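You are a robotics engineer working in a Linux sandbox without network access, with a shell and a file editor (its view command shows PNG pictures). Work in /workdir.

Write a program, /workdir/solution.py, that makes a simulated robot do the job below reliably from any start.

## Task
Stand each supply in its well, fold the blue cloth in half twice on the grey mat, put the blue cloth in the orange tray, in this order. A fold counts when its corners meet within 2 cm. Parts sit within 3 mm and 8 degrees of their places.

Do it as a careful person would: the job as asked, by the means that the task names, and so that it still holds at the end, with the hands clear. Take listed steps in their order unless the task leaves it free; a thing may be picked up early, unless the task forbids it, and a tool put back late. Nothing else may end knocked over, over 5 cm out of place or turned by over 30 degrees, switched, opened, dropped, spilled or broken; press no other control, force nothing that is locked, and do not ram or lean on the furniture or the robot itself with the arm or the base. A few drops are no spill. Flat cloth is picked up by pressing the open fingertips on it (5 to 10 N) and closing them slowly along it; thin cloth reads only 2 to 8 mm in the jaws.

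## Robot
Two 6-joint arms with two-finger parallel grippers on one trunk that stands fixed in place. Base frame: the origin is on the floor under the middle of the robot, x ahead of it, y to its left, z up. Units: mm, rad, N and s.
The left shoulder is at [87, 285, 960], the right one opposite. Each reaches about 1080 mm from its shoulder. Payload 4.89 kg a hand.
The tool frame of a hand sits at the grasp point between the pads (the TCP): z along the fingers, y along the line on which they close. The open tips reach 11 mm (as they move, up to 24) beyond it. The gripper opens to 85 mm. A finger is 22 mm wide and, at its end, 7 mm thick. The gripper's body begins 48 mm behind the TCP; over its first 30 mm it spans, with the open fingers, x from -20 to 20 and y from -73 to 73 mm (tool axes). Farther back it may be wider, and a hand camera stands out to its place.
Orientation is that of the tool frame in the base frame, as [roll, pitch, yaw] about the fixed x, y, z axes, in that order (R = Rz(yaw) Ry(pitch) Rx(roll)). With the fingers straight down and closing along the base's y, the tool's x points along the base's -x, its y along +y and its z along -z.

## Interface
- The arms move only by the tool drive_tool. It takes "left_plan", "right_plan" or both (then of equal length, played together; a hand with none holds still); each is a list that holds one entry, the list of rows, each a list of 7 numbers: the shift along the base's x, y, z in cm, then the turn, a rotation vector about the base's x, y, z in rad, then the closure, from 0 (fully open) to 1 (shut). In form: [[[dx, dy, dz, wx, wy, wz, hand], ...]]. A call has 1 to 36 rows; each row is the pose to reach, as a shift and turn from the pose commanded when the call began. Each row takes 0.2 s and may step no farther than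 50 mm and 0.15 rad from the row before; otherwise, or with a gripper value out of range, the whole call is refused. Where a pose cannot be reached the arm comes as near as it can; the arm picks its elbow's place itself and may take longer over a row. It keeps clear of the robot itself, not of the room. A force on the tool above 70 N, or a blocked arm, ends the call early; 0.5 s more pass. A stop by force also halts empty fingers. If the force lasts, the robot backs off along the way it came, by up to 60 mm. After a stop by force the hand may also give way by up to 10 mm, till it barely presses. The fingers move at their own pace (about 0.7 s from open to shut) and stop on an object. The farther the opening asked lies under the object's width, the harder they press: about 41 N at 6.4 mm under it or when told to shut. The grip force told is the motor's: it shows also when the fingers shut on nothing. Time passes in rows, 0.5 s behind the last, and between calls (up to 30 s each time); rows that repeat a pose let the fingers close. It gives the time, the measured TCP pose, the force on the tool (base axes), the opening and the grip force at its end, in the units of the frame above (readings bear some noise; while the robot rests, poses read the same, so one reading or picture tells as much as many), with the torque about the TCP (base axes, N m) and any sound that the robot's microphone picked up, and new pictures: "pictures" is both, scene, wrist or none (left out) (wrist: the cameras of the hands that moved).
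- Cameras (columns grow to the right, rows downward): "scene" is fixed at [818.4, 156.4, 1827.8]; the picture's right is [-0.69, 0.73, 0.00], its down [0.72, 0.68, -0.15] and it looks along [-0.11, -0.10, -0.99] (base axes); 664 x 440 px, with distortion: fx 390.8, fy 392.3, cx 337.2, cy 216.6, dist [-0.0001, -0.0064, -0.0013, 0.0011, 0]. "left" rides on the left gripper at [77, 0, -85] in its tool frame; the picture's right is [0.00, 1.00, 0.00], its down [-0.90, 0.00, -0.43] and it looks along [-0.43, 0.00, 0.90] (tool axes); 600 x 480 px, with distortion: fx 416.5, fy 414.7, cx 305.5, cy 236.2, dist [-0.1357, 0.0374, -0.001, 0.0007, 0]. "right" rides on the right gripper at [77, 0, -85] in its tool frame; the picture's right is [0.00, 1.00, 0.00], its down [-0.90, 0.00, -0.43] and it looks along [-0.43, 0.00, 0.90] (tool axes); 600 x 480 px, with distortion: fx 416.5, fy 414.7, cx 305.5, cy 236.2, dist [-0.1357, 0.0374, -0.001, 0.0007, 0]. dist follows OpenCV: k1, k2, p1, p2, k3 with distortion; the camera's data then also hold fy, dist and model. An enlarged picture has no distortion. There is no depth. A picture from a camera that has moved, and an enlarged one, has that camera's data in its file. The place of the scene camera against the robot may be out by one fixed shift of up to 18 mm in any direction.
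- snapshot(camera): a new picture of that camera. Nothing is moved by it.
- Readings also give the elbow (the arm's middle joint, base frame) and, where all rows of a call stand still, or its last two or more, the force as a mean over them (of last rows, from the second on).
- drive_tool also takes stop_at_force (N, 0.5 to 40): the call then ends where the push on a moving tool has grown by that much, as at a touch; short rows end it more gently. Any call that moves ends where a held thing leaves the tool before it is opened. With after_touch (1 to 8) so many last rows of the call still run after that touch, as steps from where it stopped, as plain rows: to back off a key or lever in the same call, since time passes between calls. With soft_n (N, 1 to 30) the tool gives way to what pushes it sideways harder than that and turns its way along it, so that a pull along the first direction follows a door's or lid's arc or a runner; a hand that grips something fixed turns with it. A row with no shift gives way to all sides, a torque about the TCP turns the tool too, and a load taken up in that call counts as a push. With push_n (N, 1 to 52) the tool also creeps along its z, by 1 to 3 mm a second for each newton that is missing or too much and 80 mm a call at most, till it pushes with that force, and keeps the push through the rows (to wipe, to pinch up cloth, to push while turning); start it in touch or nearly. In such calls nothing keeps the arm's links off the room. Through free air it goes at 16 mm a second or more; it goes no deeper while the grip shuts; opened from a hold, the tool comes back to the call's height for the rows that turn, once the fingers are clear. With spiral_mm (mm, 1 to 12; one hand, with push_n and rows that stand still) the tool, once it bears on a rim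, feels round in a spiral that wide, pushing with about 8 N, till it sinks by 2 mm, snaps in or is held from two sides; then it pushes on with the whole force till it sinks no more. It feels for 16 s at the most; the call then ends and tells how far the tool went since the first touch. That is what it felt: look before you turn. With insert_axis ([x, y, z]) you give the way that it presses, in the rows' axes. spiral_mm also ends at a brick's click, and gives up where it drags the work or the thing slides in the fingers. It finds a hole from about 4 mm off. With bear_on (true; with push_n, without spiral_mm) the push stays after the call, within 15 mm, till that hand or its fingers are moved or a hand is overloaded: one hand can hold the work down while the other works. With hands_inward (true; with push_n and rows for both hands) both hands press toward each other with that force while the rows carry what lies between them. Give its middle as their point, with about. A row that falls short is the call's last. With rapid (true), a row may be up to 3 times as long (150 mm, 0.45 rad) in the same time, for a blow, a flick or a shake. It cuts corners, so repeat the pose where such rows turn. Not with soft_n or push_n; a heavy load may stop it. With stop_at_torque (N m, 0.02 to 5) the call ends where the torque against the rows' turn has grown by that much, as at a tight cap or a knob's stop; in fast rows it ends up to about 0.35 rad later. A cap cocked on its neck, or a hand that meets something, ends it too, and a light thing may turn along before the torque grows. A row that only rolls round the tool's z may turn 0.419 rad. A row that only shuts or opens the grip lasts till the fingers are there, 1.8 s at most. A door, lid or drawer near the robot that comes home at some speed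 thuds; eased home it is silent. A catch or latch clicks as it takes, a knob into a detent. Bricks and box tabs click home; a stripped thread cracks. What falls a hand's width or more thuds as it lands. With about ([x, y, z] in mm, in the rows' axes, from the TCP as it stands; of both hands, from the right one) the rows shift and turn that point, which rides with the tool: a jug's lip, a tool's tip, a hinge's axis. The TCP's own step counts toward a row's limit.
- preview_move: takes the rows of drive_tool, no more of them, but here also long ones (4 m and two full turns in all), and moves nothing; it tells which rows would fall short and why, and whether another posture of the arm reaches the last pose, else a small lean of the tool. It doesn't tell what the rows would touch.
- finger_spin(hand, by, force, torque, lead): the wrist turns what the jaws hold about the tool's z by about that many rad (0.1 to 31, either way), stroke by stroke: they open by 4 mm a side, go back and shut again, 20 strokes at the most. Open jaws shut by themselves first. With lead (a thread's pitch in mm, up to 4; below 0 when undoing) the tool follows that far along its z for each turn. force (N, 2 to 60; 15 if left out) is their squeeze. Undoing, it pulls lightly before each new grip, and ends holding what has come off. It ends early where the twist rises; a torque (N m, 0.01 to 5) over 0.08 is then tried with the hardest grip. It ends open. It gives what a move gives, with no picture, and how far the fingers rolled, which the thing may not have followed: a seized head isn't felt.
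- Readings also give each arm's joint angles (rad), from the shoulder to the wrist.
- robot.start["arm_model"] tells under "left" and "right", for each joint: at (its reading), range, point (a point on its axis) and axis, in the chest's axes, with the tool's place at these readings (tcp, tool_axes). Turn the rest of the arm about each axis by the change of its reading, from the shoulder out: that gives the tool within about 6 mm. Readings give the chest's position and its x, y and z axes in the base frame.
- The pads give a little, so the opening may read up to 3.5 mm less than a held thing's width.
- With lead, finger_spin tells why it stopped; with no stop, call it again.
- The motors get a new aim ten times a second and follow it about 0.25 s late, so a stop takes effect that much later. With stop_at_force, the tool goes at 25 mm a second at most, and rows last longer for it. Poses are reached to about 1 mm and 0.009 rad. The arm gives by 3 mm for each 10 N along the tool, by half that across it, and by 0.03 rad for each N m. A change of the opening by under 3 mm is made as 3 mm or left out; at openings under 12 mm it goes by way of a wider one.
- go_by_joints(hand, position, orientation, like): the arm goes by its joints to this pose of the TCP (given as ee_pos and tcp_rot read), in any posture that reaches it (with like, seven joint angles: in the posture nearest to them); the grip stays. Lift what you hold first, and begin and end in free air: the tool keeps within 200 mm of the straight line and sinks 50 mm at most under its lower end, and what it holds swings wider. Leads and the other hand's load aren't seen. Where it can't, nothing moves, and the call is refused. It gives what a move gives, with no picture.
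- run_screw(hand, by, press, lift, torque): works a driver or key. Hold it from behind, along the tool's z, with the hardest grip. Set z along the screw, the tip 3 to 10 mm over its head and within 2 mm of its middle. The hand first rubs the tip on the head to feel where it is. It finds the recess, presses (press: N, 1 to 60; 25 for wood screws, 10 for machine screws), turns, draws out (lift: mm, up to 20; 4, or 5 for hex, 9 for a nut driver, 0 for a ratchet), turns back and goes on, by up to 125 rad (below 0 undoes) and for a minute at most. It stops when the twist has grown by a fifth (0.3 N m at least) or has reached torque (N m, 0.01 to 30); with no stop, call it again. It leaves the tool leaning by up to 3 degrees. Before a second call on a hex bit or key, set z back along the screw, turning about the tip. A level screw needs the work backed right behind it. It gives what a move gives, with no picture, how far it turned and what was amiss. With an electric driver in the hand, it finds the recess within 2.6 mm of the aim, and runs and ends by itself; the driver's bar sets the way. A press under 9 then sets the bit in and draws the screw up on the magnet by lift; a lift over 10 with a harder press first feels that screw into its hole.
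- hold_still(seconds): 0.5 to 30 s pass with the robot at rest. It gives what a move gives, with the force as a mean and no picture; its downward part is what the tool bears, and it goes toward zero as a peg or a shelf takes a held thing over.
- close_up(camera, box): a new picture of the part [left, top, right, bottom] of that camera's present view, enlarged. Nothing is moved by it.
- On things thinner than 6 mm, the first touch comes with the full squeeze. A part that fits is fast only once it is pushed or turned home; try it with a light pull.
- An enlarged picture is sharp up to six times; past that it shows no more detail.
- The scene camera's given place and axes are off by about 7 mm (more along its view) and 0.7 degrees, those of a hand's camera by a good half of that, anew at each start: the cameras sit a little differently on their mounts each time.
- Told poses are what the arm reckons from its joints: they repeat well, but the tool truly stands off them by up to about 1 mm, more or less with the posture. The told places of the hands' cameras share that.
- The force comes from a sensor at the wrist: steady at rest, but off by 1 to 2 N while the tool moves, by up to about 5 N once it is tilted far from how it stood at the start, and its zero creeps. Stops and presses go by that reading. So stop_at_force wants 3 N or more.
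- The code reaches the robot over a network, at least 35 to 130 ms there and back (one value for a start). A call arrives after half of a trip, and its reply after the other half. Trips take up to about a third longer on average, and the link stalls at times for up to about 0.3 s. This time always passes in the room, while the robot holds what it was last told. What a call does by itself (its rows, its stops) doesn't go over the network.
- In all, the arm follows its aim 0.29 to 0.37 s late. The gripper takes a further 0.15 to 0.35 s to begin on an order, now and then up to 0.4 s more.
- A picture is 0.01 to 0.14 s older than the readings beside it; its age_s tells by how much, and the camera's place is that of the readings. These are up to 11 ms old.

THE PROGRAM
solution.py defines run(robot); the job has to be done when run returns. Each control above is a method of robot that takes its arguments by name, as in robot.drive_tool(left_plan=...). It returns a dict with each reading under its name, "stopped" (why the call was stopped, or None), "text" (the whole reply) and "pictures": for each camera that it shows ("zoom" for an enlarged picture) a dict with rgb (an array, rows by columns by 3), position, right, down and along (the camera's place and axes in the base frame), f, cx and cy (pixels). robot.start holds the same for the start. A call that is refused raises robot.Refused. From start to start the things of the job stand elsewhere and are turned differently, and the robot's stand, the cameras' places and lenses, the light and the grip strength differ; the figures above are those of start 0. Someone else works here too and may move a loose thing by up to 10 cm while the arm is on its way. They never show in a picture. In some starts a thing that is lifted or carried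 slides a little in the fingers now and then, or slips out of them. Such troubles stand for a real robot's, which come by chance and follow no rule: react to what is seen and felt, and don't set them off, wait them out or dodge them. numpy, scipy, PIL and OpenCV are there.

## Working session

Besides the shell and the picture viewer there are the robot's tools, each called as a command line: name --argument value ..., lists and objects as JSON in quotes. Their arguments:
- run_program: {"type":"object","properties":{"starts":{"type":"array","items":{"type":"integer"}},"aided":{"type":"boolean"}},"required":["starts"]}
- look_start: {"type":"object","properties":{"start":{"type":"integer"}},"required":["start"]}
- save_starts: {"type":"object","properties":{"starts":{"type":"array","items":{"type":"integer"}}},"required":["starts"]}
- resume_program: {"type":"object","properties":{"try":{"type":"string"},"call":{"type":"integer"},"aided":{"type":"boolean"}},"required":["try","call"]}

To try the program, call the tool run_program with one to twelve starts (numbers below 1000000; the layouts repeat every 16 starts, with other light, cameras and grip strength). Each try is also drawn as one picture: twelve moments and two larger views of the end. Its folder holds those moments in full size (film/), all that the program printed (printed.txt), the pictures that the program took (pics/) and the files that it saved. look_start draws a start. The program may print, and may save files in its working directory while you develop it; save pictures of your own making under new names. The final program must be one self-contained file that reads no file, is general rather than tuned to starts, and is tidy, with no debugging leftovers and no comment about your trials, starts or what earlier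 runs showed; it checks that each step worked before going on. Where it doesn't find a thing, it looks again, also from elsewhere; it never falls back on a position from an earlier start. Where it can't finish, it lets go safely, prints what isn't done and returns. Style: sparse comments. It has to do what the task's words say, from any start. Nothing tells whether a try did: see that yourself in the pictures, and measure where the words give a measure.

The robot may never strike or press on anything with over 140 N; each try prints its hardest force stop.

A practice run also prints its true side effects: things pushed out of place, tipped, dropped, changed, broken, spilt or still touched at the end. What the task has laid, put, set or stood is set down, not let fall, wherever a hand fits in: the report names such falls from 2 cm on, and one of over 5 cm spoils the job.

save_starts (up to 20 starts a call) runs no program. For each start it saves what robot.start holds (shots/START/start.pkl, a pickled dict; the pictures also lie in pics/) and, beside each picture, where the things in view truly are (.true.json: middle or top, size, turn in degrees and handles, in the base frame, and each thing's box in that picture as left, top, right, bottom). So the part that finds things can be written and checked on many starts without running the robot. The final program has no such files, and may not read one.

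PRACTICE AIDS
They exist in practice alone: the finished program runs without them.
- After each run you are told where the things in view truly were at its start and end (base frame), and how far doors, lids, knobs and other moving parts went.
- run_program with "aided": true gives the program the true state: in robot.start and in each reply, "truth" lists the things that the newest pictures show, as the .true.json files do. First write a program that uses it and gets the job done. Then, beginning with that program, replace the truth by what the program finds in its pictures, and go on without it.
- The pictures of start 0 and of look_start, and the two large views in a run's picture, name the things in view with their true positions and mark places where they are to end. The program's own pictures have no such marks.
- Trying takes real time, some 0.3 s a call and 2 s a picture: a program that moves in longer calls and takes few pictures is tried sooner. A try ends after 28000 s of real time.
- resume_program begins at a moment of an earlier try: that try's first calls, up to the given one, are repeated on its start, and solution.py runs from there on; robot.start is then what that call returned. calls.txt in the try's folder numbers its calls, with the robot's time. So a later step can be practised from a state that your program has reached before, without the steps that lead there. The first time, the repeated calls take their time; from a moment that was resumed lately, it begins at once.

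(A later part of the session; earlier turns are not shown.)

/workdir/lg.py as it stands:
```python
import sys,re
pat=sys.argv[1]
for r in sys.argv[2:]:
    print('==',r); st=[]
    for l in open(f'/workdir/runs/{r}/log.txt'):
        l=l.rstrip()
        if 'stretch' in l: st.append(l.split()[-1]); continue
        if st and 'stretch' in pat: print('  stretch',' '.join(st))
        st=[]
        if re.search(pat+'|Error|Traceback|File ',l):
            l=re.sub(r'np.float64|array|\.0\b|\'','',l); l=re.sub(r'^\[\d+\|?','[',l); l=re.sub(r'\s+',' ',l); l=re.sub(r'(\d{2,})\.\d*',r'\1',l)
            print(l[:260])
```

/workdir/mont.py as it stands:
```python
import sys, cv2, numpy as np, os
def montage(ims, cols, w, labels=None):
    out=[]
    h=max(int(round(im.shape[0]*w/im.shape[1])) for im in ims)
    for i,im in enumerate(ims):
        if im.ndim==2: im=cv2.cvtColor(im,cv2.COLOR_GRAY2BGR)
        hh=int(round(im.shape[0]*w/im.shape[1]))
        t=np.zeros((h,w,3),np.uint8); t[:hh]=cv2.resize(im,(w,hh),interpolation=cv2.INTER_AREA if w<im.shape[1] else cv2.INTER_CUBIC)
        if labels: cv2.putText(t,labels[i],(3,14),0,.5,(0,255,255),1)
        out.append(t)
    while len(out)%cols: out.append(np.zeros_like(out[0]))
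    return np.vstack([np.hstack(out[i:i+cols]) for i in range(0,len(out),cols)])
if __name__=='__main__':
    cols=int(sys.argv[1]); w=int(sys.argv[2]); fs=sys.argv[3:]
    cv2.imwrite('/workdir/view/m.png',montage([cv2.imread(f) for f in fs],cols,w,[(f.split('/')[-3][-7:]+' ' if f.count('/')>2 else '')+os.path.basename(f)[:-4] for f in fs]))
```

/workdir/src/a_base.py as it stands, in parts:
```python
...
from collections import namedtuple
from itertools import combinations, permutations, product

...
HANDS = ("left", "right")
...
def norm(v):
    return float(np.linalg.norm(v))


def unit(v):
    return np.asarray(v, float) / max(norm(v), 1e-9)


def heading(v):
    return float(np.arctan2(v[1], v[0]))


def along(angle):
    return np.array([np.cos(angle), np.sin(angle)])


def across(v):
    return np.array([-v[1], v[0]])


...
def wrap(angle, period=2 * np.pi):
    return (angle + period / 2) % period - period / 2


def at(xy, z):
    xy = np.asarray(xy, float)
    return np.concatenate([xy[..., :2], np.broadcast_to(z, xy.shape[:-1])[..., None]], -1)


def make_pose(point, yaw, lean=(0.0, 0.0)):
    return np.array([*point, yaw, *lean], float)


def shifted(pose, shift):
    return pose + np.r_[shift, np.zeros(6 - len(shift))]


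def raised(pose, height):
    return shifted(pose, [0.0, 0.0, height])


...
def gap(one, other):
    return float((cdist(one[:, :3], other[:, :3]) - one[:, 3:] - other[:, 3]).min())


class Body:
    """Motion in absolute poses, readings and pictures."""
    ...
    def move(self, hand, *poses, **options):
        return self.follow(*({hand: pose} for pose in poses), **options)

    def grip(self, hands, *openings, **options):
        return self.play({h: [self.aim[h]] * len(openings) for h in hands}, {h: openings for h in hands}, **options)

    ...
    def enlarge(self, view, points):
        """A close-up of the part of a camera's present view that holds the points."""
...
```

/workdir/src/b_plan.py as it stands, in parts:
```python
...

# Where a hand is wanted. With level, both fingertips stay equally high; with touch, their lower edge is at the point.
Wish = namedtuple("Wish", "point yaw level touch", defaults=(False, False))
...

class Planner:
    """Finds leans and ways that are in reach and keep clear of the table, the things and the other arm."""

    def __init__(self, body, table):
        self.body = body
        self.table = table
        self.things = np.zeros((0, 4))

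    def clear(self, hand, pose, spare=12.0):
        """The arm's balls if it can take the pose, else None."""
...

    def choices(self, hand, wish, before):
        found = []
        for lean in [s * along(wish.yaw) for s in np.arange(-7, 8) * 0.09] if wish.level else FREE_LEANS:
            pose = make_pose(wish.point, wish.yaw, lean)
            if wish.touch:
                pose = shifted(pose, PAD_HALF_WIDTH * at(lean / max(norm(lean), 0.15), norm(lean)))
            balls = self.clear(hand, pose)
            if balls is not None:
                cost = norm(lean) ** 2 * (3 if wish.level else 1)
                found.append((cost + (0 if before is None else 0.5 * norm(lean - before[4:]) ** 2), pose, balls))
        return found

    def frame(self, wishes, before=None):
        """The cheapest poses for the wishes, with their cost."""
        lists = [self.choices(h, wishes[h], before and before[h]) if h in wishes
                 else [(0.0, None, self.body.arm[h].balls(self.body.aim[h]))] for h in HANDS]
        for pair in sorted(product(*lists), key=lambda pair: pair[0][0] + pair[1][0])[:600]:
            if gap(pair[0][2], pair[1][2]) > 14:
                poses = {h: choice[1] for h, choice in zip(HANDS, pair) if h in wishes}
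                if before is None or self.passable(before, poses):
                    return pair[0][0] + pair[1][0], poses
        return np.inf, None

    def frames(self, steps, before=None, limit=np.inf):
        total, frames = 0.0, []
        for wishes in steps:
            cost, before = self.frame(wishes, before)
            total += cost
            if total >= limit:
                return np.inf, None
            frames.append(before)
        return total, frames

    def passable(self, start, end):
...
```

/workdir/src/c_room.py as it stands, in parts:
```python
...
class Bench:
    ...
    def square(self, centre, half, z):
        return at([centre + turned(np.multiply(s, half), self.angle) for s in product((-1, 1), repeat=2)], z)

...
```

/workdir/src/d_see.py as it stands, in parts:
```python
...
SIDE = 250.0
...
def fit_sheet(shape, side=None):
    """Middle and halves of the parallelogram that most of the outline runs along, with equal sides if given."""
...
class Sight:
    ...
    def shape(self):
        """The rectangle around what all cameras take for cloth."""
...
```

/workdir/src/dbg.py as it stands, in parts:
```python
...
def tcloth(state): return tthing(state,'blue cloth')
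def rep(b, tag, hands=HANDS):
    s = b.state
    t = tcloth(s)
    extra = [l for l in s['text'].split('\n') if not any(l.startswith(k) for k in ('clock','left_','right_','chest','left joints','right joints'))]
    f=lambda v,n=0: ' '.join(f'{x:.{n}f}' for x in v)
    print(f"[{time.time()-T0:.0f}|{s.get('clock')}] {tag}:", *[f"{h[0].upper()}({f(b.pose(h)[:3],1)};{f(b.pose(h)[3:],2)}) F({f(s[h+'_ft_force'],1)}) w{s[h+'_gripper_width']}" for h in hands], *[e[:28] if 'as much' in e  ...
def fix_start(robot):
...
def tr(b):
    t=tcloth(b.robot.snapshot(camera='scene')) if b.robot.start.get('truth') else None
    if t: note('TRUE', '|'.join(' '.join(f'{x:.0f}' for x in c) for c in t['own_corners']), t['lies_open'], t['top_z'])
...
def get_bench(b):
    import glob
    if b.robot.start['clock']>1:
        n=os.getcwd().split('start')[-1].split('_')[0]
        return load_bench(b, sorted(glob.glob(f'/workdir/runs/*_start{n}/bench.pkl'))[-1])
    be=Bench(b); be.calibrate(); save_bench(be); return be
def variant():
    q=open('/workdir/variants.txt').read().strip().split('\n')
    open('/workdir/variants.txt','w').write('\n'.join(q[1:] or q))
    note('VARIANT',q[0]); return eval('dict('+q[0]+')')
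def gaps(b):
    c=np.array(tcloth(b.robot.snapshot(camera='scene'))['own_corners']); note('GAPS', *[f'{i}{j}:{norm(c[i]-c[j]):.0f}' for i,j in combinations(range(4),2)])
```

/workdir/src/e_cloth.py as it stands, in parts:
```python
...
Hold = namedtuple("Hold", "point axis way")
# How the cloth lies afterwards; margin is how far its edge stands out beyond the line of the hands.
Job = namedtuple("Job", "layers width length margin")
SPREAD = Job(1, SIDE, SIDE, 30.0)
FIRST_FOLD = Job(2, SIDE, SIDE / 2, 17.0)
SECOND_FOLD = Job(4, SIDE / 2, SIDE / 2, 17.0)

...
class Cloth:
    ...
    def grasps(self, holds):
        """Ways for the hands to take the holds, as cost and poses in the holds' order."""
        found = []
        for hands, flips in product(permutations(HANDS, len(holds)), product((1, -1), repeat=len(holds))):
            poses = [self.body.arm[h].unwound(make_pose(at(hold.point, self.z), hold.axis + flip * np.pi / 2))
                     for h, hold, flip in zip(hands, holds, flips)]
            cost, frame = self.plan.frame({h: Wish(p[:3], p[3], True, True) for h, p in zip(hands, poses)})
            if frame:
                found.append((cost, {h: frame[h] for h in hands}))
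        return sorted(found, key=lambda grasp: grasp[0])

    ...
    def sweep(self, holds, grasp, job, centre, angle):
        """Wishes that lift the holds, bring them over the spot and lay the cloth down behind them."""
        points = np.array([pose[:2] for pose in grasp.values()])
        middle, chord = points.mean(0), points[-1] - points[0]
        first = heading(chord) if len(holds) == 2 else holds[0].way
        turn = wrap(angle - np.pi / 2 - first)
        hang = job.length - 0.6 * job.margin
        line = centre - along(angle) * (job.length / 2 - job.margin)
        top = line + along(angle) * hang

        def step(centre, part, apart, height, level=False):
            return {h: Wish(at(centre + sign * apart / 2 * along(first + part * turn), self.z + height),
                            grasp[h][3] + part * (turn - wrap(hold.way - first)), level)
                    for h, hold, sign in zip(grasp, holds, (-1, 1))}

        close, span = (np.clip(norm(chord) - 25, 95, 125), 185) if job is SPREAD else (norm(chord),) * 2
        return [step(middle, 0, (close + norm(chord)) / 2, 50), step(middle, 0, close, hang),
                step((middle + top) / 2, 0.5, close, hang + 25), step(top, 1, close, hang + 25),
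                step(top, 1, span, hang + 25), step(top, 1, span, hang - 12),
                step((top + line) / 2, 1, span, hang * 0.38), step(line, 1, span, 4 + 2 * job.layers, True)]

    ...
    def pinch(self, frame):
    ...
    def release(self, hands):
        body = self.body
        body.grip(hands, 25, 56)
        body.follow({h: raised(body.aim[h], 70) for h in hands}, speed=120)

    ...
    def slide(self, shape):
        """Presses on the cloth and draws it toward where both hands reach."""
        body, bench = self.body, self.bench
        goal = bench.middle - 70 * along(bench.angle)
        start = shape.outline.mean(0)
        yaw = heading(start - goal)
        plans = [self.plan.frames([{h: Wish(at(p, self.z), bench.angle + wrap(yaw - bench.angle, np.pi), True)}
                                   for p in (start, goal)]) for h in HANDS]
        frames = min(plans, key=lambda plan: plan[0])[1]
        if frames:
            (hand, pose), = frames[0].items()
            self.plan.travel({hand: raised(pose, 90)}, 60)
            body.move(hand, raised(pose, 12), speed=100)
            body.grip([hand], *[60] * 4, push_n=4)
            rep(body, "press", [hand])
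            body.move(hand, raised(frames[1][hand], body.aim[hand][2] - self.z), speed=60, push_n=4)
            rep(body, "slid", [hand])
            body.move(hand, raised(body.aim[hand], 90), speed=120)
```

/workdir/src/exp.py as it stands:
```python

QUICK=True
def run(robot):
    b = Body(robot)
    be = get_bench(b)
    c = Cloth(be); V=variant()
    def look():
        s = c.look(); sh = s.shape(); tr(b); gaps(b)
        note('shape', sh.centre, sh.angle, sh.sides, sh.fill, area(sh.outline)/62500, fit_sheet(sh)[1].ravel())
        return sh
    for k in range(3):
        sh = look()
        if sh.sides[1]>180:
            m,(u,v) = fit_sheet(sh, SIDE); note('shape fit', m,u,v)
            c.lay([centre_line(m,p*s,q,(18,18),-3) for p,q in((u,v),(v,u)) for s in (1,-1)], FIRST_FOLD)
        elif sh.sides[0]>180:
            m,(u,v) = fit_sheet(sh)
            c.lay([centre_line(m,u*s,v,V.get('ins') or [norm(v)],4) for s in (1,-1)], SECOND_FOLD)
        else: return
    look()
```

```bash
cd /workdir; python3 lg.py 'pinch:|up:|down|TRUE|shape|GAPS' 013_start15; grep -n snapshot runs/013_start15/calls.txt | tr '\n' ' '; python3 mont.py 7 280 $(ls runs/013_start15/pics/*.png | grep -v scene | tail -n +4)
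```

```text
== 013_start15
[] TRUE 885 191 743|888 -58 743|642 -55 743|659 153 743 0.92 764
[] GAPS 01:249 02:346 03:229 12:246 13:311 23:209
[] shape [764 51] 0.07 [257 254] 0.91 0.95 [123 10 -3.489 125]
[] shape fit [762 51] [124 10] [ -3.692 124]
[73] pinch: R(763 -55 742;-1.54 0.01 -0.00) F(0.4 -0.5 7.9) w2.4 L(756 158 743;-1.54 0.01 0.00) F(0.8 -0.1 7.9) w2.8 (866 193 743|870 -61 743|658 -70 744|659 166 743, 0.85, 763)
[78] up: R(672 19 880;-2.36 -0.00 0.01) F(0.3 0 0.1) w2.4 L(825 170 880;-2.35 -0.00 0.01) F(-0.8 -0.1 0.2) w2.8 (844 191 767|673 7 774|657 15 770|833 181 772, 0.11, 896)
[82] down: R(754 -62 749;-2.36 -0.00 0.01) F(-0.3 -0.5 1.4) w2.4 L(906 89 748;-2.35 -0.00 0.01) F(-0.2 -0.1 0.6) w2.8 (847 184 743|682 -4 743|663 5 747|841 179 744, 0.49, 765)
[] TRUE 847 184 743|680 -3 743|662 7 748|841 179 744 0.52 760
[] GAPS 01:251 02:256 03:8 12:21 13:243 23:248
[] shape [794 50] 0.78 [257 125] 0.96 0.5 [ 91 90 -42 43]
[127] pinch: L(773 65 747;-0.79 0.25 -0.27) F(0.9 0.4 7.9) w3.5 R(810 28 745;2.35 -0.24 0.26) F(-1.6 0.6 8) w4.9 (825 172 743|692 14 745|680 33 746|819 166 744, 0.42, 766)
[132] up: L(867 73 880;-1.57 0.45 -0.33) F(-0.3 -3.6 2.1) w3.1 R(867 18 879;1.57 0.03 0.14) F(-0.5 5.6 -0.6) w2.8 (874 111 771|845 84 782|849 106 786|876 106 777, 0.13, 904)
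[136] down: L(753 73 754;-1.57 0.01 -0.36) F(0.4 -6 4.2) w3.1 R(753 18 753;1.56 -0.00 0.36) F(0.4 6 0.5) w2.8 (861 107 743|826 67 743|818 107 743|863 105 744, 0.25, 773)
[] TRUE 872 115 743|835 72 743|819 112 743|873 113 744 0.28 774
[] GAPS 01:57 02:53 03:2 12:43 13:56 23:54
[] shape [826 46] 1.59 [125 106] 0.88 0.19 [ -4.719 60 -49 0.05 ]
1:1 0.1 s snapshot 3:3 3.8 s snapshot 4:4 3.8 s snapshot 10:10 5.6 s snapshot 27:27 50.0 s snapshot 32:32 51.4 s snapshot 33:33 51.5 s snapshot 39:39 78.6 s snapshot 40:40 78.7 s snapshot 42:42 82.2 s snapshot 43:43 82.2 s snapshot 50:50 92.5 s snapshot 51:51 92.5 s snapshot 57:57 132.7 s snapshot 58:58 132.8 s snapshot 60:60 136.3 s snapshot 61:61 136.3 s snapshot 68:68 144.1 s snapshot 69:69 144.1 s snapshot 
```

View /workdir/view/m.png

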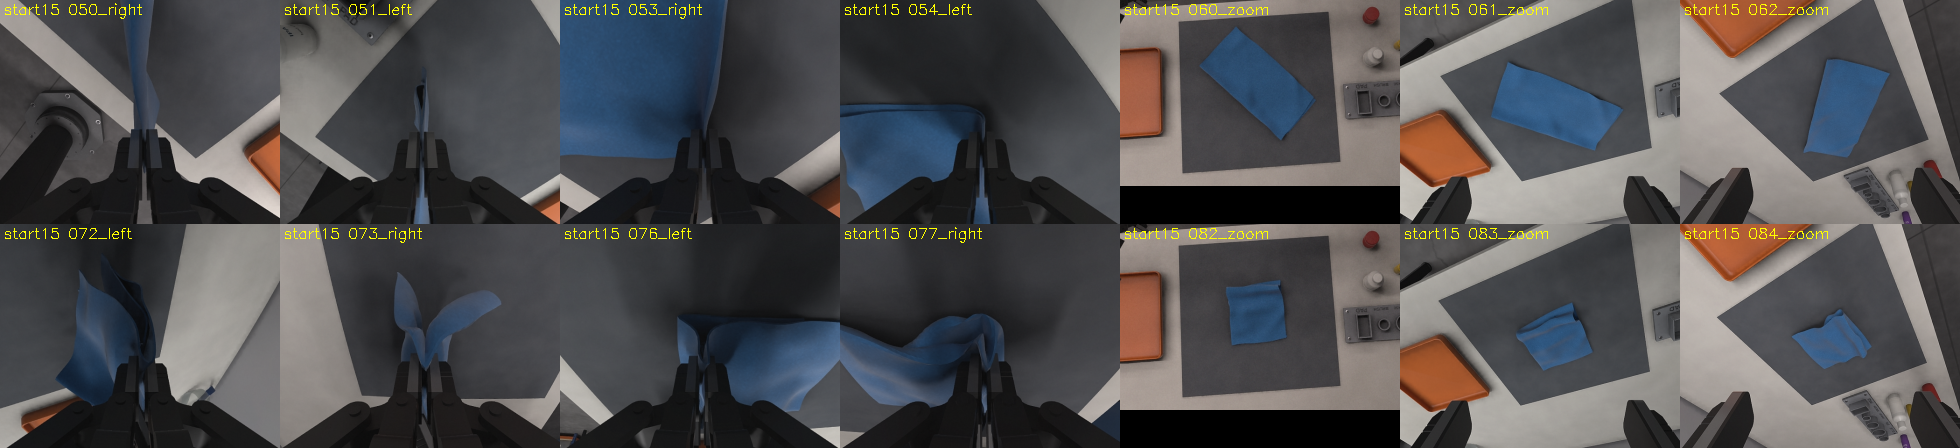

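```bash
cd /workdir && P=runs/013_start15/pics; python3 mont.py 4 500 $P/061_zoom.png $P/072_left.png $P/073_right.png $P/076_left.png $P/077_right.png $P/082_zoom.png $P/083_zoom.png $P/084_zoom.png; ls runs/013_start15/film; sed -n 52,68p runs/013_start15/calls.txt | cut -c1-100
```

```text
00_50s.png
01_51s.png
02_52s.png
03_74s.png
04_79s.png
05_92s.png
06_92s.png
07_117s.png
08_127s.png
09_144s.png
10_144s.png
11_144s.png
52 117.2 s drive_tool
53 118.6 s drive_tool
54 127.1 s drive_tool
55 128.8 s drive_tool
56 132.7 s drive_tool
57 132.7 s snapshot
58 132.8 s snapshot
59 136.2 s drive_tool
60 136.3 s snapshot
61 136.3 s snapshot
62 139.0 s drive_tool
63 140.2 s drive_tool
64 143.5 s drive_tool
65 143.6 s close_up
66 143.7 s close_up
67 143.7 s close_up
68 144.1 s snapshot
```

View /workdir/view/m.png

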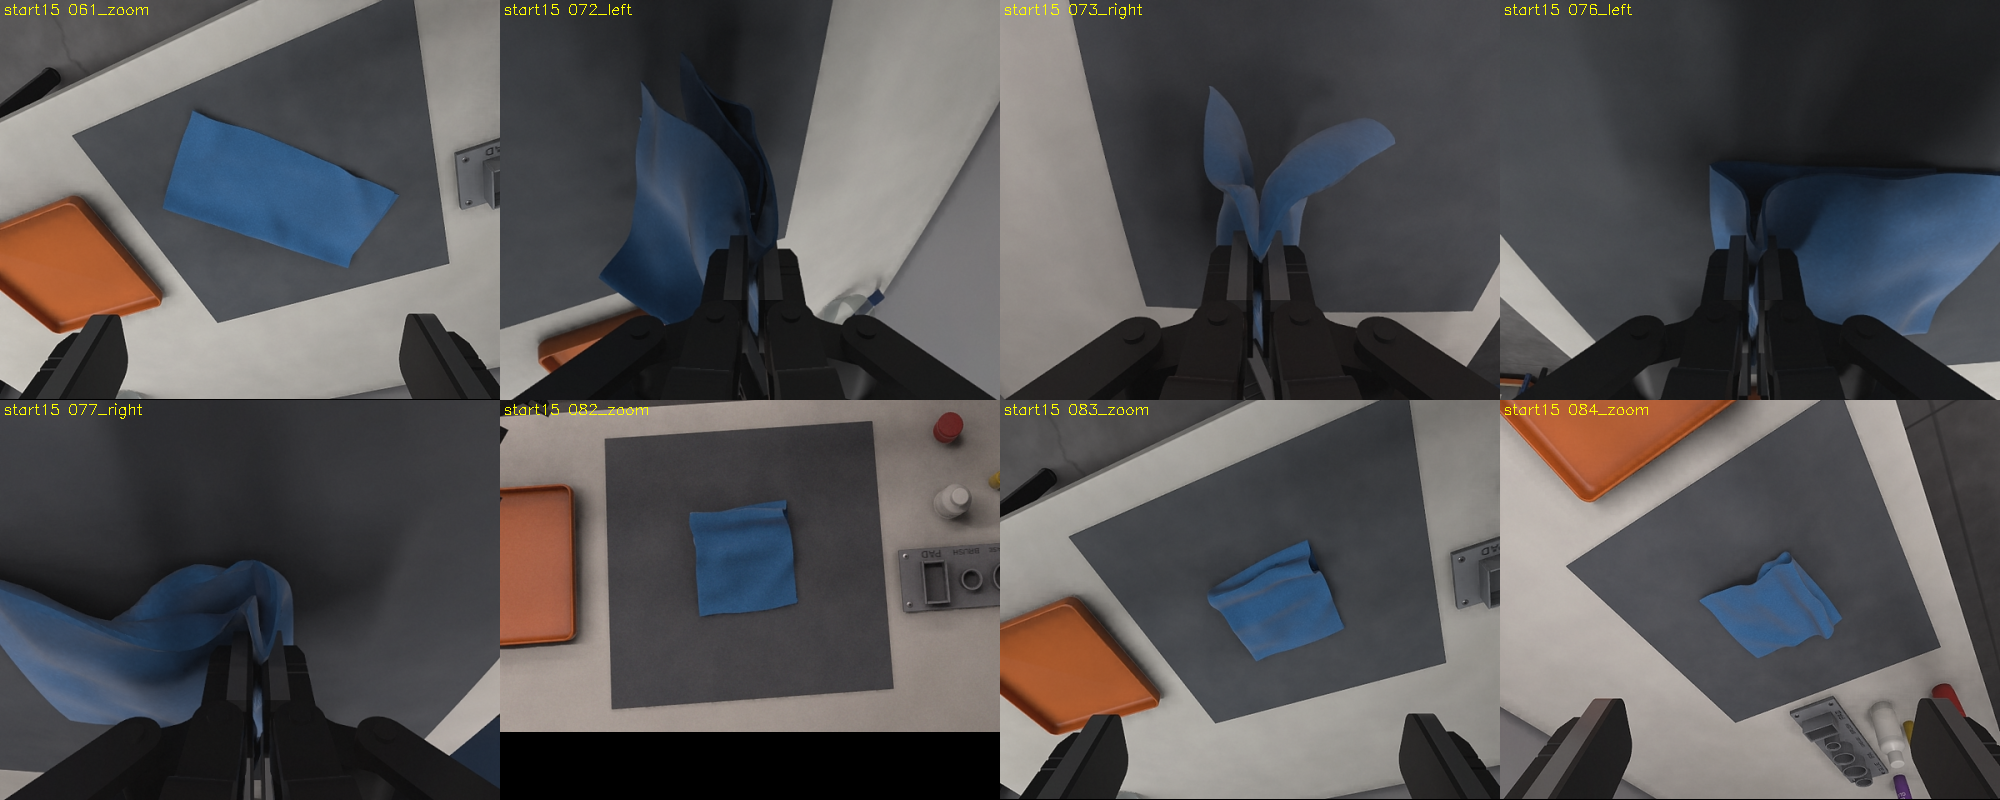

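```bash
cd /workdir && python3 - <<'E'
s=open('/workdir/src/a_base.py').read()
s=s.replace("from itertools import combinations, permutations, product","from itertools import combinations, islice, permutations, product")
open('/workdir/src/a_base.py','w').write(s)
s=open('/workdir/src/b_plan.py').read()
a=s.index('# Where a hand is wanted'); b=s.index('class Planner')
s=s[:a]+'''# Where a hand is wanted, with the lean along its yaw that it would like. With level, both fingertips
# stay equally high; with touch, it is their lower edge that comes to the point.
Wish = namedtuple("Wish", "point yaw tilt level touch", defaults=(0.0, False, False))
PAD_HALF_WIDTH = 10.0


'''+s[b:]
a=s.index('    def choices('); b=s.index('    def frames(')
s=s[:a]+'''    def choices(self, hand, wish, before):
        """Yields cost, pose and balls of the leans that the arm can take, cheapest first."""
        way = along(wish.yaw)
        more = np.array(list(product(np.arange(-7, 8) * 0.09, [0.0] if wish.level else np.arange(-5, 6) * 0.14)))
        leans = (more + [wish.tilt, 0]) @ [way, across(way)]
        costs = more ** 2 @ [3.0, 1.0] + (0 if before is None else 0.3 * ((leans - before[4:]) ** 2).sum(1))
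        for i in np.argsort(costs):
            pose, size = make_pose(wish.point, wish.yaw, leans[i]), norm(leans[i])
            if wish.touch:
                pose = shifted(pose, PAD_HALF_WIDTH * at(leans[i] / max(size, 0.15), size))
            balls = self.clear(hand, pose) if size < 0.75 else None
            if balls is not None:
                yield costs[i], pose, balls

    def frame(self, wishes, before=None):
        """The cheapest poses for the wishes, with their cost."""
        sources = [self.choices(h, wishes[h], before and before[h]) if h in wishes
                   else iter([(0.0, None, self.body.arm[h].balls(self.body.aim[h]))]) for h in HANDS]
        lists = [[], []]
        for count in (1, 14):
            for found, source in zip(lists, sources):
                found += islice(source, count)
                if not found:
                    return np.inf, None
            for pair in sorted(product(*lists), key=lambda pair: pair[0][0] + pair[1][0]):
                if gap(pair[0][2], pair[1][2]) > 14:
                    poses = {h: choice[1] for h, choice in zip(HANDS, pair) if h in wishes}
                    if before is None or self.passable(before, poses):
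                        return pair[0][0] + pair[1][0], poses
        return np.inf, None

'''+s[b:]
open('/workdir/src/b_plan.py','w').write(s)
s=open('/workdir/src/e_cloth.py').read()
s=s.replace("Wish(p[:3], p[3], True, True)","Wish(p[:3], p[3], level=True, touch=True)").replace("np.pi), True)}","np.pi), level=True)}")
s=s.replace("grasp[h][3] + part * (turn - wrap(hold.way - first)), level)","grasp[h][3] + part * (turn - wrap(hold.way - first)), grasp[h][4:] @ along(grasp[h][3]), level)")
s=s.replace("top = line + along(angle) * hang","top = line + along(angle) * (hang + job.drag)")
s=s.replace('"layers width length margin"','"layers width length margin drag"').replace("SIDE, SIDE, 30.0)","SIDE, SIDE, 30.0, 0.0)").replace("Job(2, SIDE, SIDE / 2, 17.0)","Job(2, SIDE, SIDE / 2, 17.0, 50.0)").replace("SIDE / 2, SIDE / 2, 17.0)","SIDE / 2, SIDE / 2, 17.0, 90.0)")
s=s.replace("step(top, 1, span, hang - 12),","step(top, 1, span, hang - 12 - 0.1 * job.drag),").replace("hang * 0.38)","hang * 0.42)")
open('/workdir/src/e_cloth.py','w').write(s)
E
printf 'ins=None\nins=(10,10)\n' > variants.txt
./build.sh a_base.py b_plan.py c_room.py d_see.py e_cloth.py dbg.py exp.py logwrap.py
```

```text
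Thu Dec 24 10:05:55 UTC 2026
```

resume_program --try "013_start15" --call 50 --aided true

```text
start 15: the program ran to its end; ended at 128 s after 22 calls; force stops 0; side effects: none; picture: runs/014_start15/film.png
truly, at the start (base frame, mm): glue stick middle [806.0, 561.0, 784.0], turned 32.0 degrees; small alcohol bottle middle [760.0, 321.0, 792.0], turned 116.0 degrees; grease pot middle [662.0, 326.0, 768.0], turned -140.0 degrees; dust brush middle [734.0, 387.0, 779.0], turned -81.0 degrees; scouring block middle [724.0, 594.0, 770.0], turned 3.0 degrees; blue cloth middle [800.0, 70.0, 760.0], its own corners [[870.0, 169.0, 743.0], [819.0, 89.0, 743.0], [870.0, -8.0, 743.0], [696.0, 70.0, 743.0]], 34% lying open; grey mat top [815.0, 50.0, 742.0], turned -90.0 degrees; care tray top [800.0, -270.0, 744.0], turned -90.0 degrees
truly, at the end (base frame, mm): glue stick middle [806.0, 561.0, 784.0], turned 32.0 degrees; small alcohol bottle middle [760.0, 321.0, 792.0], turned 116.0 degrees; grease pot middle [662.0, 326.0, 768.0], turned -140.0 degrees; dust brush middle [734.0, 387.0, 779.0], turned -81.0 degrees; scouring block middle [724.0, 594.0, 770.0], turned 3.0 degrees; blue cloth middle [795.0, 49.0, 748.0], its own corners [[810.0, 144.0, 743.0], [787.0, 117.0, 743.0], [750.0, 118.0, 743.0], [794.0, 137.0, 743.0]], 29% lying open; grey mat top [815.0, 50.0, 742.0], turned -90.0 degrees; care tray top [800.0, -270.0, 744.0], turned -90.0 degrees; orange tray middle [800.0, -270.0, 751.0], turned -90.0 degrees
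```

resume_program --try "013_start15" --call 50 --aided true

```text
start 15: the program ran to its end; ended at 130 s after 24 calls; force stops 0; side effects: none; picture: runs/015_start15/film.png
truly, at the start (base frame, mm): glue stick middle [806.0, 561.0, 784.0], turned 32.0 degrees; small alcohol bottle middle [760.0, 321.0, 792.0], turned 116.0 degrees; grease pot middle [662.0, 326.0, 768.0], turned -140.0 degrees; dust brush middle [734.0, 387.0, 779.0], turned -81.0 degrees; scouring block middle [724.0, 594.0, 770.0], turned 3.0 degrees; blue cloth middle [800.0, 70.0, 760.0], its own corners [[870.0, 169.0, 743.0], [819.0, 89.0, 743.0], [870.0, -8.0, 743.0], [696.0, 70.0, 743.0]], 34% lying open; grey mat top [815.0, 50.0, 742.0], turned -90.0 degrees; care tray top [800.0, -270.0, 744.0], turned -90.0 degrees
truly, at the end (base frame, mm): glue stick middle [806.0, 561.0, 784.0], turned 32.0 degrees; small alcohol bottle middle [760.0, 321.0, 792.0], turned 116.0 degrees; grease pot middle [662.0, 326.0, 768.0], turned -140.0 degrees; dust brush middle [734.0, 387.0, 779.0], turned -81.0 degrees; scouring block middle [724.0, 594.0, 770.0], turned 3.0 degrees; blue cloth middle [798.0, 48.0, 747.0], its own corners [[796.0, 129.0, 743.0], [795.0, 131.0, 744.0], [806.0, 139.0, 746.0], [803.0, 119.0, 743.0]], 28% lying open; grey mat top [815.0, 50.0, 742.0], turned -90.0 degrees; care tray top [800.0, -270.0, 744.0], turned -90.0 degrees; orange tray middle [800.0, -270.0, 751.0], turned -90.0 degrees
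```

```bash
cd /workdir; python3 lg.py 'pinch:|up:|down|TRUE|GAPS|VAR' 01{4,5}_start15;  python3 mont.py 4 500 $(ls runs/014_start15/pics/*.png | grep -v scene | tail -n +4) $(ls runs/015_start15/pics/*.png | grep -v scene | tail -n +4)
```

```text
== 014_start15
[] VARIANT ins=None
[] TRUE 847 184 743|680 -3 743|662 7 748|841 179 744 0.52 760
[] GAPS 01:251 02:256 03:8 12:21 13:243 23:248
[109] pinch: L(792 46 743;2.35 -0.00 0.00) F(-1.7 0.6 7.4) w3.5 (830 175 743|692 25 743|678 38 747|818 166 744, 0.41, 779)
[114] up: L(911 158 880;2.36 -0.00 -0.01) F(-0.3 -0.3 0) w3.1 (860 199 760|860 182 794|829 190 811|866 196 776, 0.11, 910)
[118] down: L(766 14 753;2.36 -0.00 -0.01) F(0.4 0.2 1.5) w3.5 (810 144 743|787 117 743|750 118 743|794 136 744, 0.27, 781)
[] TRUE 810 144 743|787 117 743|750 118 743|794 137 743 0.29 773
[] GAPS 01:35 02:65 03:17 12:37 13:21 23:48
== 015_start15
[] VARIANT ins=(10,10)
[] TRUE 847 184 743|680 -3 743|662 7 748|841 179 744 0.52 760
[] GAPS 01:251 02:256 03:8 12:21 13:243 23:248
[107] pinch: R(825 25 745;2.36 -0.19 0.19) F(-1.5 -0.7 7.7) w3.5 L(770 79 747;-0.79 0.20 -0.19) F(0.9 0.7 6.4) w3.8 (837 173 743|688 10 744|676 21 748|831 167 745, 0.45, 767)
[114] up: R(657 130 880;0.78 0.10 0.29) F(3.3 2.7 -0.6) w2.1 L(714 187 879;-2.36 -0.19 -0.19) F(-2.9 -3.1 0.6) w3.8 (729 188 762|717 197 764|714 211 768|729 187 772, 0.1, 897)
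[119] down: R(802 -13 757;0.78 0.26 0.26) F(0.1 3.4 7.9) w2.4 L(859 42 756;-2.36 -0.13 -0.12) F(-4.2 -1.7 6) w3.8 (792 129 743|792 132 744|802 139 746|800 119 743, 0.25, 774)
[] TRUE 796 129 743|795 131 744|806 139 746|803 119 743 0.28 767
[] GAPS 01:2 02:14 03:12 12:14 13:14 23:20
```

View /workdir/view/m.png

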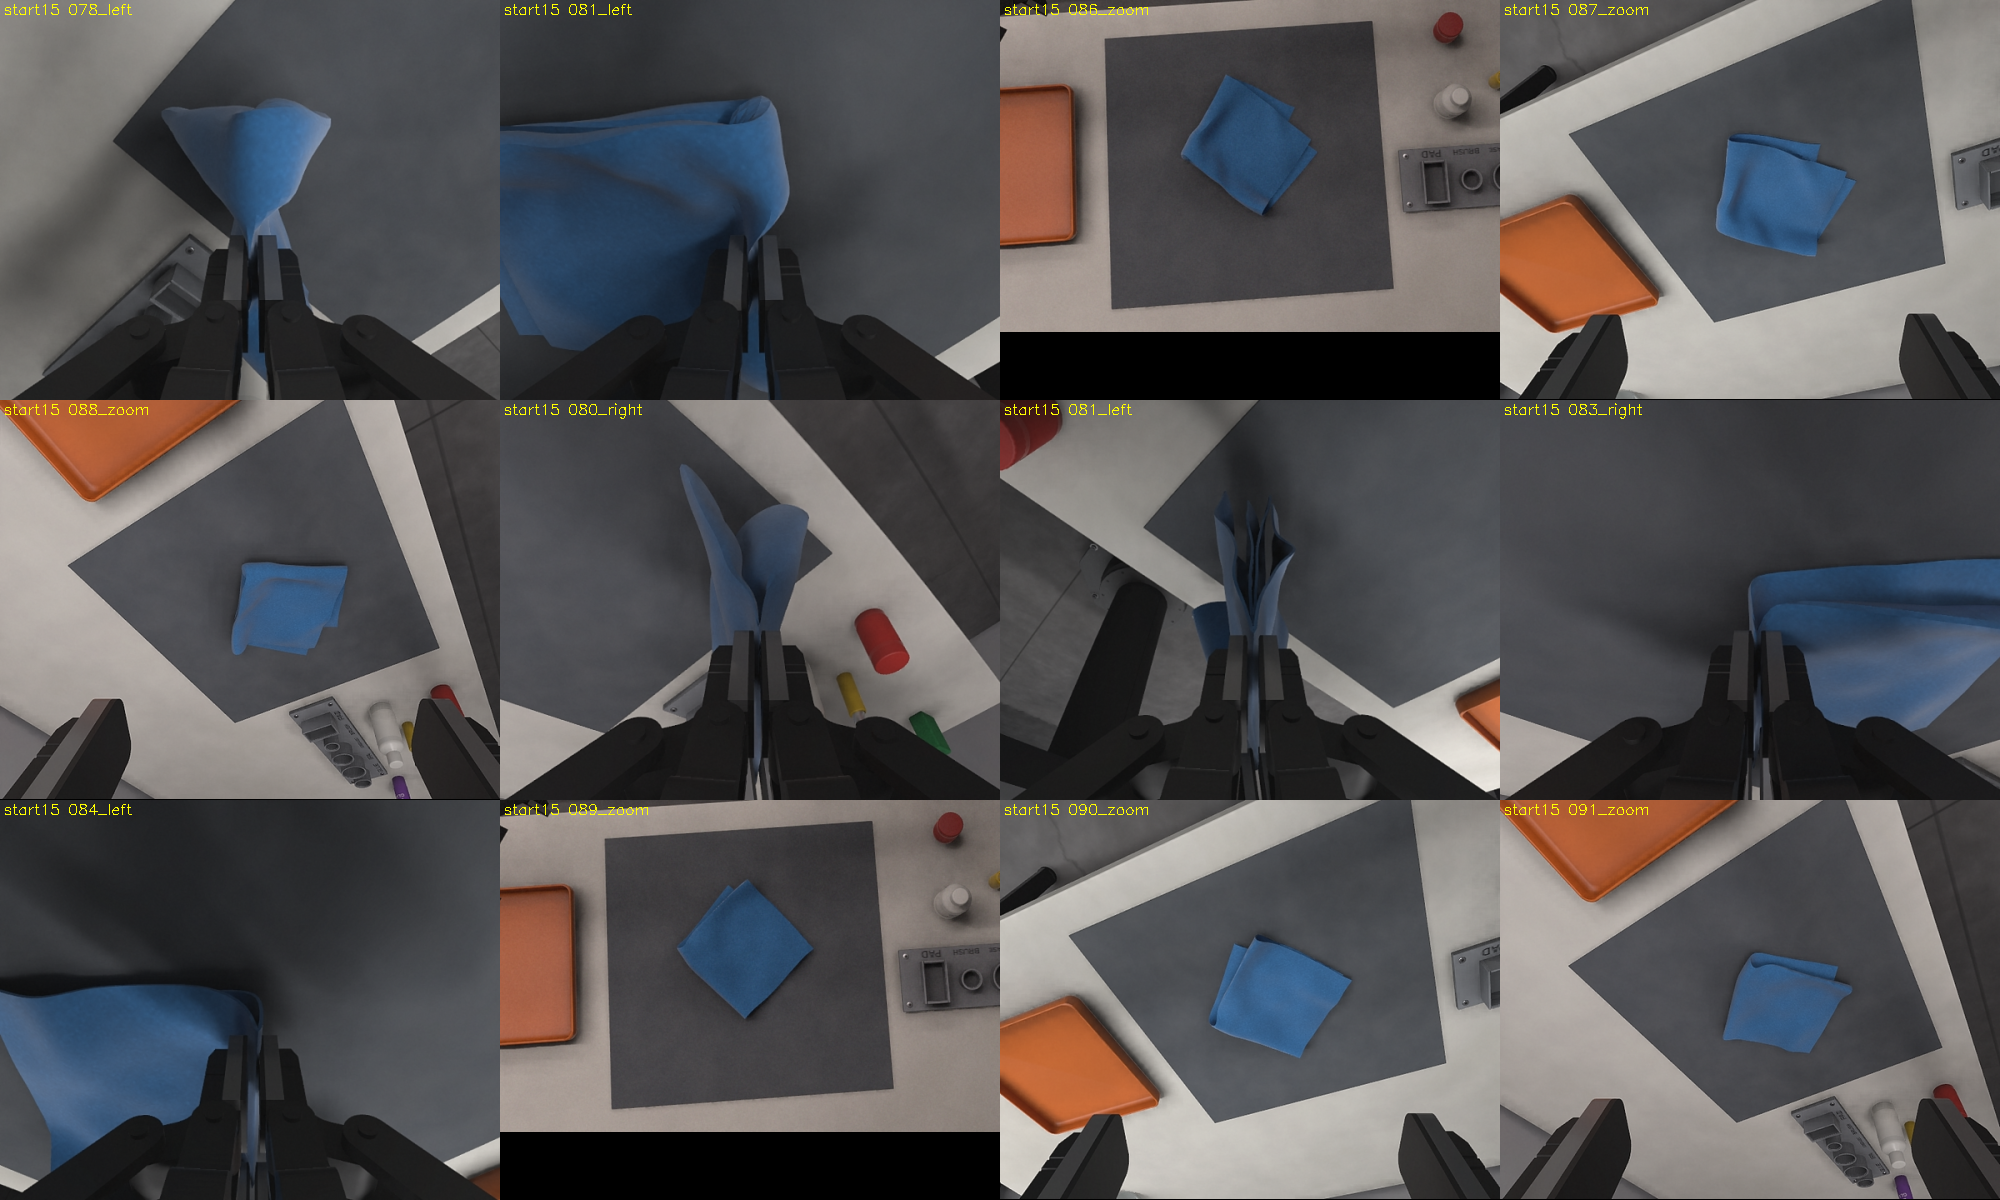

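```bash
cd /workdir && cp src/exp.py src/exp_fold.py && cat > src/exp.py <<'E'

def run(robot):
    b = Body(robot)
    be = get_bench(b)
    c = Cloth(be); V=variant()
    def look():
        s = c.look(); sh = s.shape(); tr(b); gaps(b)
        return sh
    sh = look()
    for off,ax,op in V['seq']:
        global PINCH_OPENING
        PINCH_OPENING=op
        m,(u,v) = fit_sheet(sh)
        k=np.array(tcloth(robot.snapshot(camera='scene'))['own_corners']).mean(0)[:2]-m
        u=u*np.sign(u@k); v=v*np.sign(v@k)
        a=heading(u+v)+ax
        g=[g for cost,g in c.grasps([Hold(m+unit(u+v)*off,a,a)]) if 'right' in g][0]
        c.pinch(g); p=g['right']
        b.move('right',raised(p,110),speed=80,dwell=2); rep(b,'up',['right']); b.enlarge(be.watch[1],be.square(m,120,800))
        b.move('right',raised(p,8),speed=60,dwell=1); rep(b,'down',['right']); b.enlarge(be.watch[1],be.square(m,100,750))
        if V.get('push'): b.grip(['right'],0,0,15,30,op-6,push_n=2); b.move('right',raised(p,70))
        else: c.release(['right'])
        sh = look()
E
printf 'seq=[(0,np.pi/4,48),(0,0,48)]\nseq=[(30,0,48),(20,np.pi/2,48)]\n' > variants.txt
./build.sh a_base.py b_plan.py c_room.py d_see.py e_cloth.py dbg.py exp.py logwrap.py; tail -1 runs/015_start15/calls.txt
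```

```text
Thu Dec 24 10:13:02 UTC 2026
74 129.7 s snapshot
```

resume_program --try "015_start15" --call 74 --aided true

```text
start 15: the program ran to its end; ended at 193 s after 40 calls; force stops 0; side effects: none; picture: runs/016_start15/film.png
truly, at the start (base frame, mm): glue stick middle [806.0, 561.0, 784.0], turned 32.0 degrees; small alcohol bottle middle [760.0, 321.0, 792.0], turned 116.0 degrees; grease pot middle [662.0, 326.0, 768.0], turned -140.0 degrees; dust brush middle [734.0, 387.0, 779.0], turned -81.0 degrees; scouring block middle [724.0, 594.0, 770.0], turned 3.0 degrees; blue cloth middle [800.0, 70.0, 760.0], its own corners [[870.0, 169.0, 743.0], [819.0, 89.0, 743.0], [870.0, -8.0, 743.0], [696.0, 70.0, 743.0]], 34% lying open; grey mat top [815.0, 50.0, 742.0], turned -90.0 degrees; care tray top [800.0, -270.0, 744.0], turned -90.0 degrees
truly, at the end (base frame, mm): glue stick middle [806.0, 561.0, 784.0], turned 32.0 degrees; small alcohol bottle middle [760.0, 321.0, 792.0], turned 116.0 degrees; grease pot middle [662.0, 326.0, 768.0], turned -140.0 degrees; dust brush middle [734.0, 387.0, 779.0], turned -81.0 degrees; scouring block middle [724.0, 594.0, 770.0], turned 3.0 degrees; blue cloth middle [804.0, 36.0, 751.0], its own corners [[816.0, 121.0, 745.0], [797.0, 44.0, 745.0], [835.0, 112.0, 756.0], [819.0, 109.0, 743.0]], 26% lying open; grey mat top [815.0, 50.0, 742.0], turned -90.0 degrees; care tray top [800.0, -270.0, 744.0], turned -90.0 degrees; orange tray middle [800.0, -270.0, 751.0], turned -90.0 degrees
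```

resume_program --try "015_start15" --call 74 --aided true

```text
start 15: the program ran to its end; ended at 190 s after 40 calls; force stops 0; side effects: none; picture: runs/017_start15/film.png
truly, at the start (base frame, mm): glue stick middle [806.0, 561.0, 784.0], turned 32.0 degrees; small alcohol bottle middle [760.0, 321.0, 792.0], turned 116.0 degrees; grease pot middle [662.0, 326.0, 768.0], turned -140.0 degrees; dust brush middle [734.0, 387.0, 779.0], turned -81.0 degrees; scouring block middle [724.0, 594.0, 770.0], turned 3.0 degrees; blue cloth middle [800.0, 70.0, 760.0], its own corners [[870.0, 169.0, 743.0], [819.0, 89.0, 743.0], [870.0, -8.0, 743.0], [696.0, 70.0, 743.0]], 34% lying open; grey mat top [815.0, 50.0, 742.0], turned -90.0 degrees; care tray top [800.0, -270.0, 744.0], turned -90.0 degrees
truly, at the end (base frame, mm): glue stick middle [806.0, 561.0, 784.0], turned 32.0 degrees; small alcohol bottle middle [760.0, 321.0, 792.0], turned 116.0 degrees; grease pot middle [662.0, 326.0, 768.0], turned -140.0 degrees; dust brush middle [734.0, 387.0, 779.0], turned -81.0 degrees; scouring block middle [724.0, 594.0, 770.0], turned 3.0 degrees; blue cloth middle [797.0, 52.0, 749.0], its own corners [[797.0, 125.0, 744.0], [805.0, 146.0, 743.0], [828.0, 123.0, 745.0], [805.0, 118.0, 743.0]], 28% lying open; grey mat top [815.0, 50.0, 742.0], turned -90.0 degrees; care tray top [800.0, -270.0, 744.0], turned -90.0 degrees; orange tray middle [800.0, -270.0, 751.0], turned -90.0 degrees
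```

```bash
cd /workdir; python3 lg.py 'pinch:|up:|down|TRUE|GAPS|VAR' 01{6,7}_start15;  python3 mont.py 5 400 $(ls runs/016_start15/pics/*.png | grep -v scene | tail -n +4) $(ls runs/017_start15/pics/*.png | grep -v scene | tail -n +4)
```

```text
== 016_start15
[] VARIANT seq=[(0,np.pi/4,48),(0,0,48)]
[] TRUE 796 129 743|795 131 744|806 139 746|803 119 743 0.28 767
[] GAPS 01:2 02:14 03:12 12:14 13:14 23:20
[147] pinch: R(795 46 744;-2.42 -0.00 0.00) F(-1.6 1.2 7.3) w3.8 (797 126 743|796 129 744|793 121 757|805 117 743, 0.25, 775)
[150] up: R(795 44 850;-2.43 0.01 -0.00) F(-0.1 -0.6 -0.6) w2.4 (796 129 743|752 116 744|809 101 817|804 120 743, 0.2, 866)
[153] down: R(795 44 748;-2.43 0.01 -0.00) F(-0.5 -0.2 1.9) w2.4 (796 129 743|753 116 744|813 108 751|804 120 743, 0.27, 775)
[] TRUE 796 129 743|755 115 744|821 114 748|805 120 743 0.29 778
[] GAPS 01:43 02:30 03:13 12:66 13:50 23:18
[177] pinch: R(792 43 744;3.17 0.00 -0.01) F(0.7 -0.8 7.5) w3.5 (789 116 743|763 106 747|802 107 763|799 109 743, 0.25, 767)
[181] up: R(791 44 850;3.18 -0.00 0.00) F(-0.9 -0.1 0.3) w2.8 (820 117 743|797 64 773|821 91 808|820 109 744, 0.19, 864)
[184] down: R(791 44 749;3.18 -0.01 0.00) F(-0.6 -0.3 3.6) w2.1 (816 121 743|799 45 744|822 95 747|820 109 743, 0.23, 770)
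[] TRUE 816 121 745|797 44 745|835 112 756|819 109 743 0.26 777
[] GAPS 01:79 02:24 03:13 12:79 13:69 23:21
== 017_start15
[] VARIANT seq=[(30,0,48),(20,np.pi/2,48)]
[] TRUE 796 129 743|795 131 744|806 139 746|803 119 743 0.28 767
[] GAPS 01:2 02:14 03:12 12:14 13:14 23:20
[145] pinch: R(798 76 745;3.07 0.00 0.00) F(-0.9 1.3 6.8) w1.8 (795 103 743|798 111 746|800 113 750|803 96 743, 0.25, 773)
[148] up: R(797 74 849;3.07 -0.01 -0.01) F(-0.1 -0.3 0.1) w1.8 (794 115 743|805 133 743|820 91 809|802 108 743, 0.22, 856)
[151] down: R(797 74 747;3.07 -0.00 -0.00) F(-0.1 0.6 1.6) w1 (794 115 743|804 134 743|824 87 748|802 108 743, 0.27, 769)
[] TRUE 793 119 743|801 140 743|825 97 748|802 113 743 0.29 772
[] GAPS 01:22 02:39 03:11 12:49 13:27 23:28
[174] pinch: R(788 68 745;-1.64 0.01 -0.00) F(-0.7 -1 7.4) w3.8 (794 124 743|807 143 743|818 100 751|800 117 743, 0.25, 772)
[177] up: R(787 68 850;-1.64 -0.00 -0.00) F(-0.6 -0.6 -0.3) w3.5 (791 125 743|802 146 743|796 106 826|799 118 743, 0.21, 870)
[180] down: R(787 68 749;-1.64 -0.00 -0.00) F(0.5 -0.2 0.9) w3.5 (797 125 744|806 146 743|818 99 749|805 118 743, 0.26, 773)
[] TRUE 797 125 744|805 146 743|828 123 745|805 118 743 0.28 770
[] GAPS 01:22 02:31 03:11 12:33 13:28 23:24
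```

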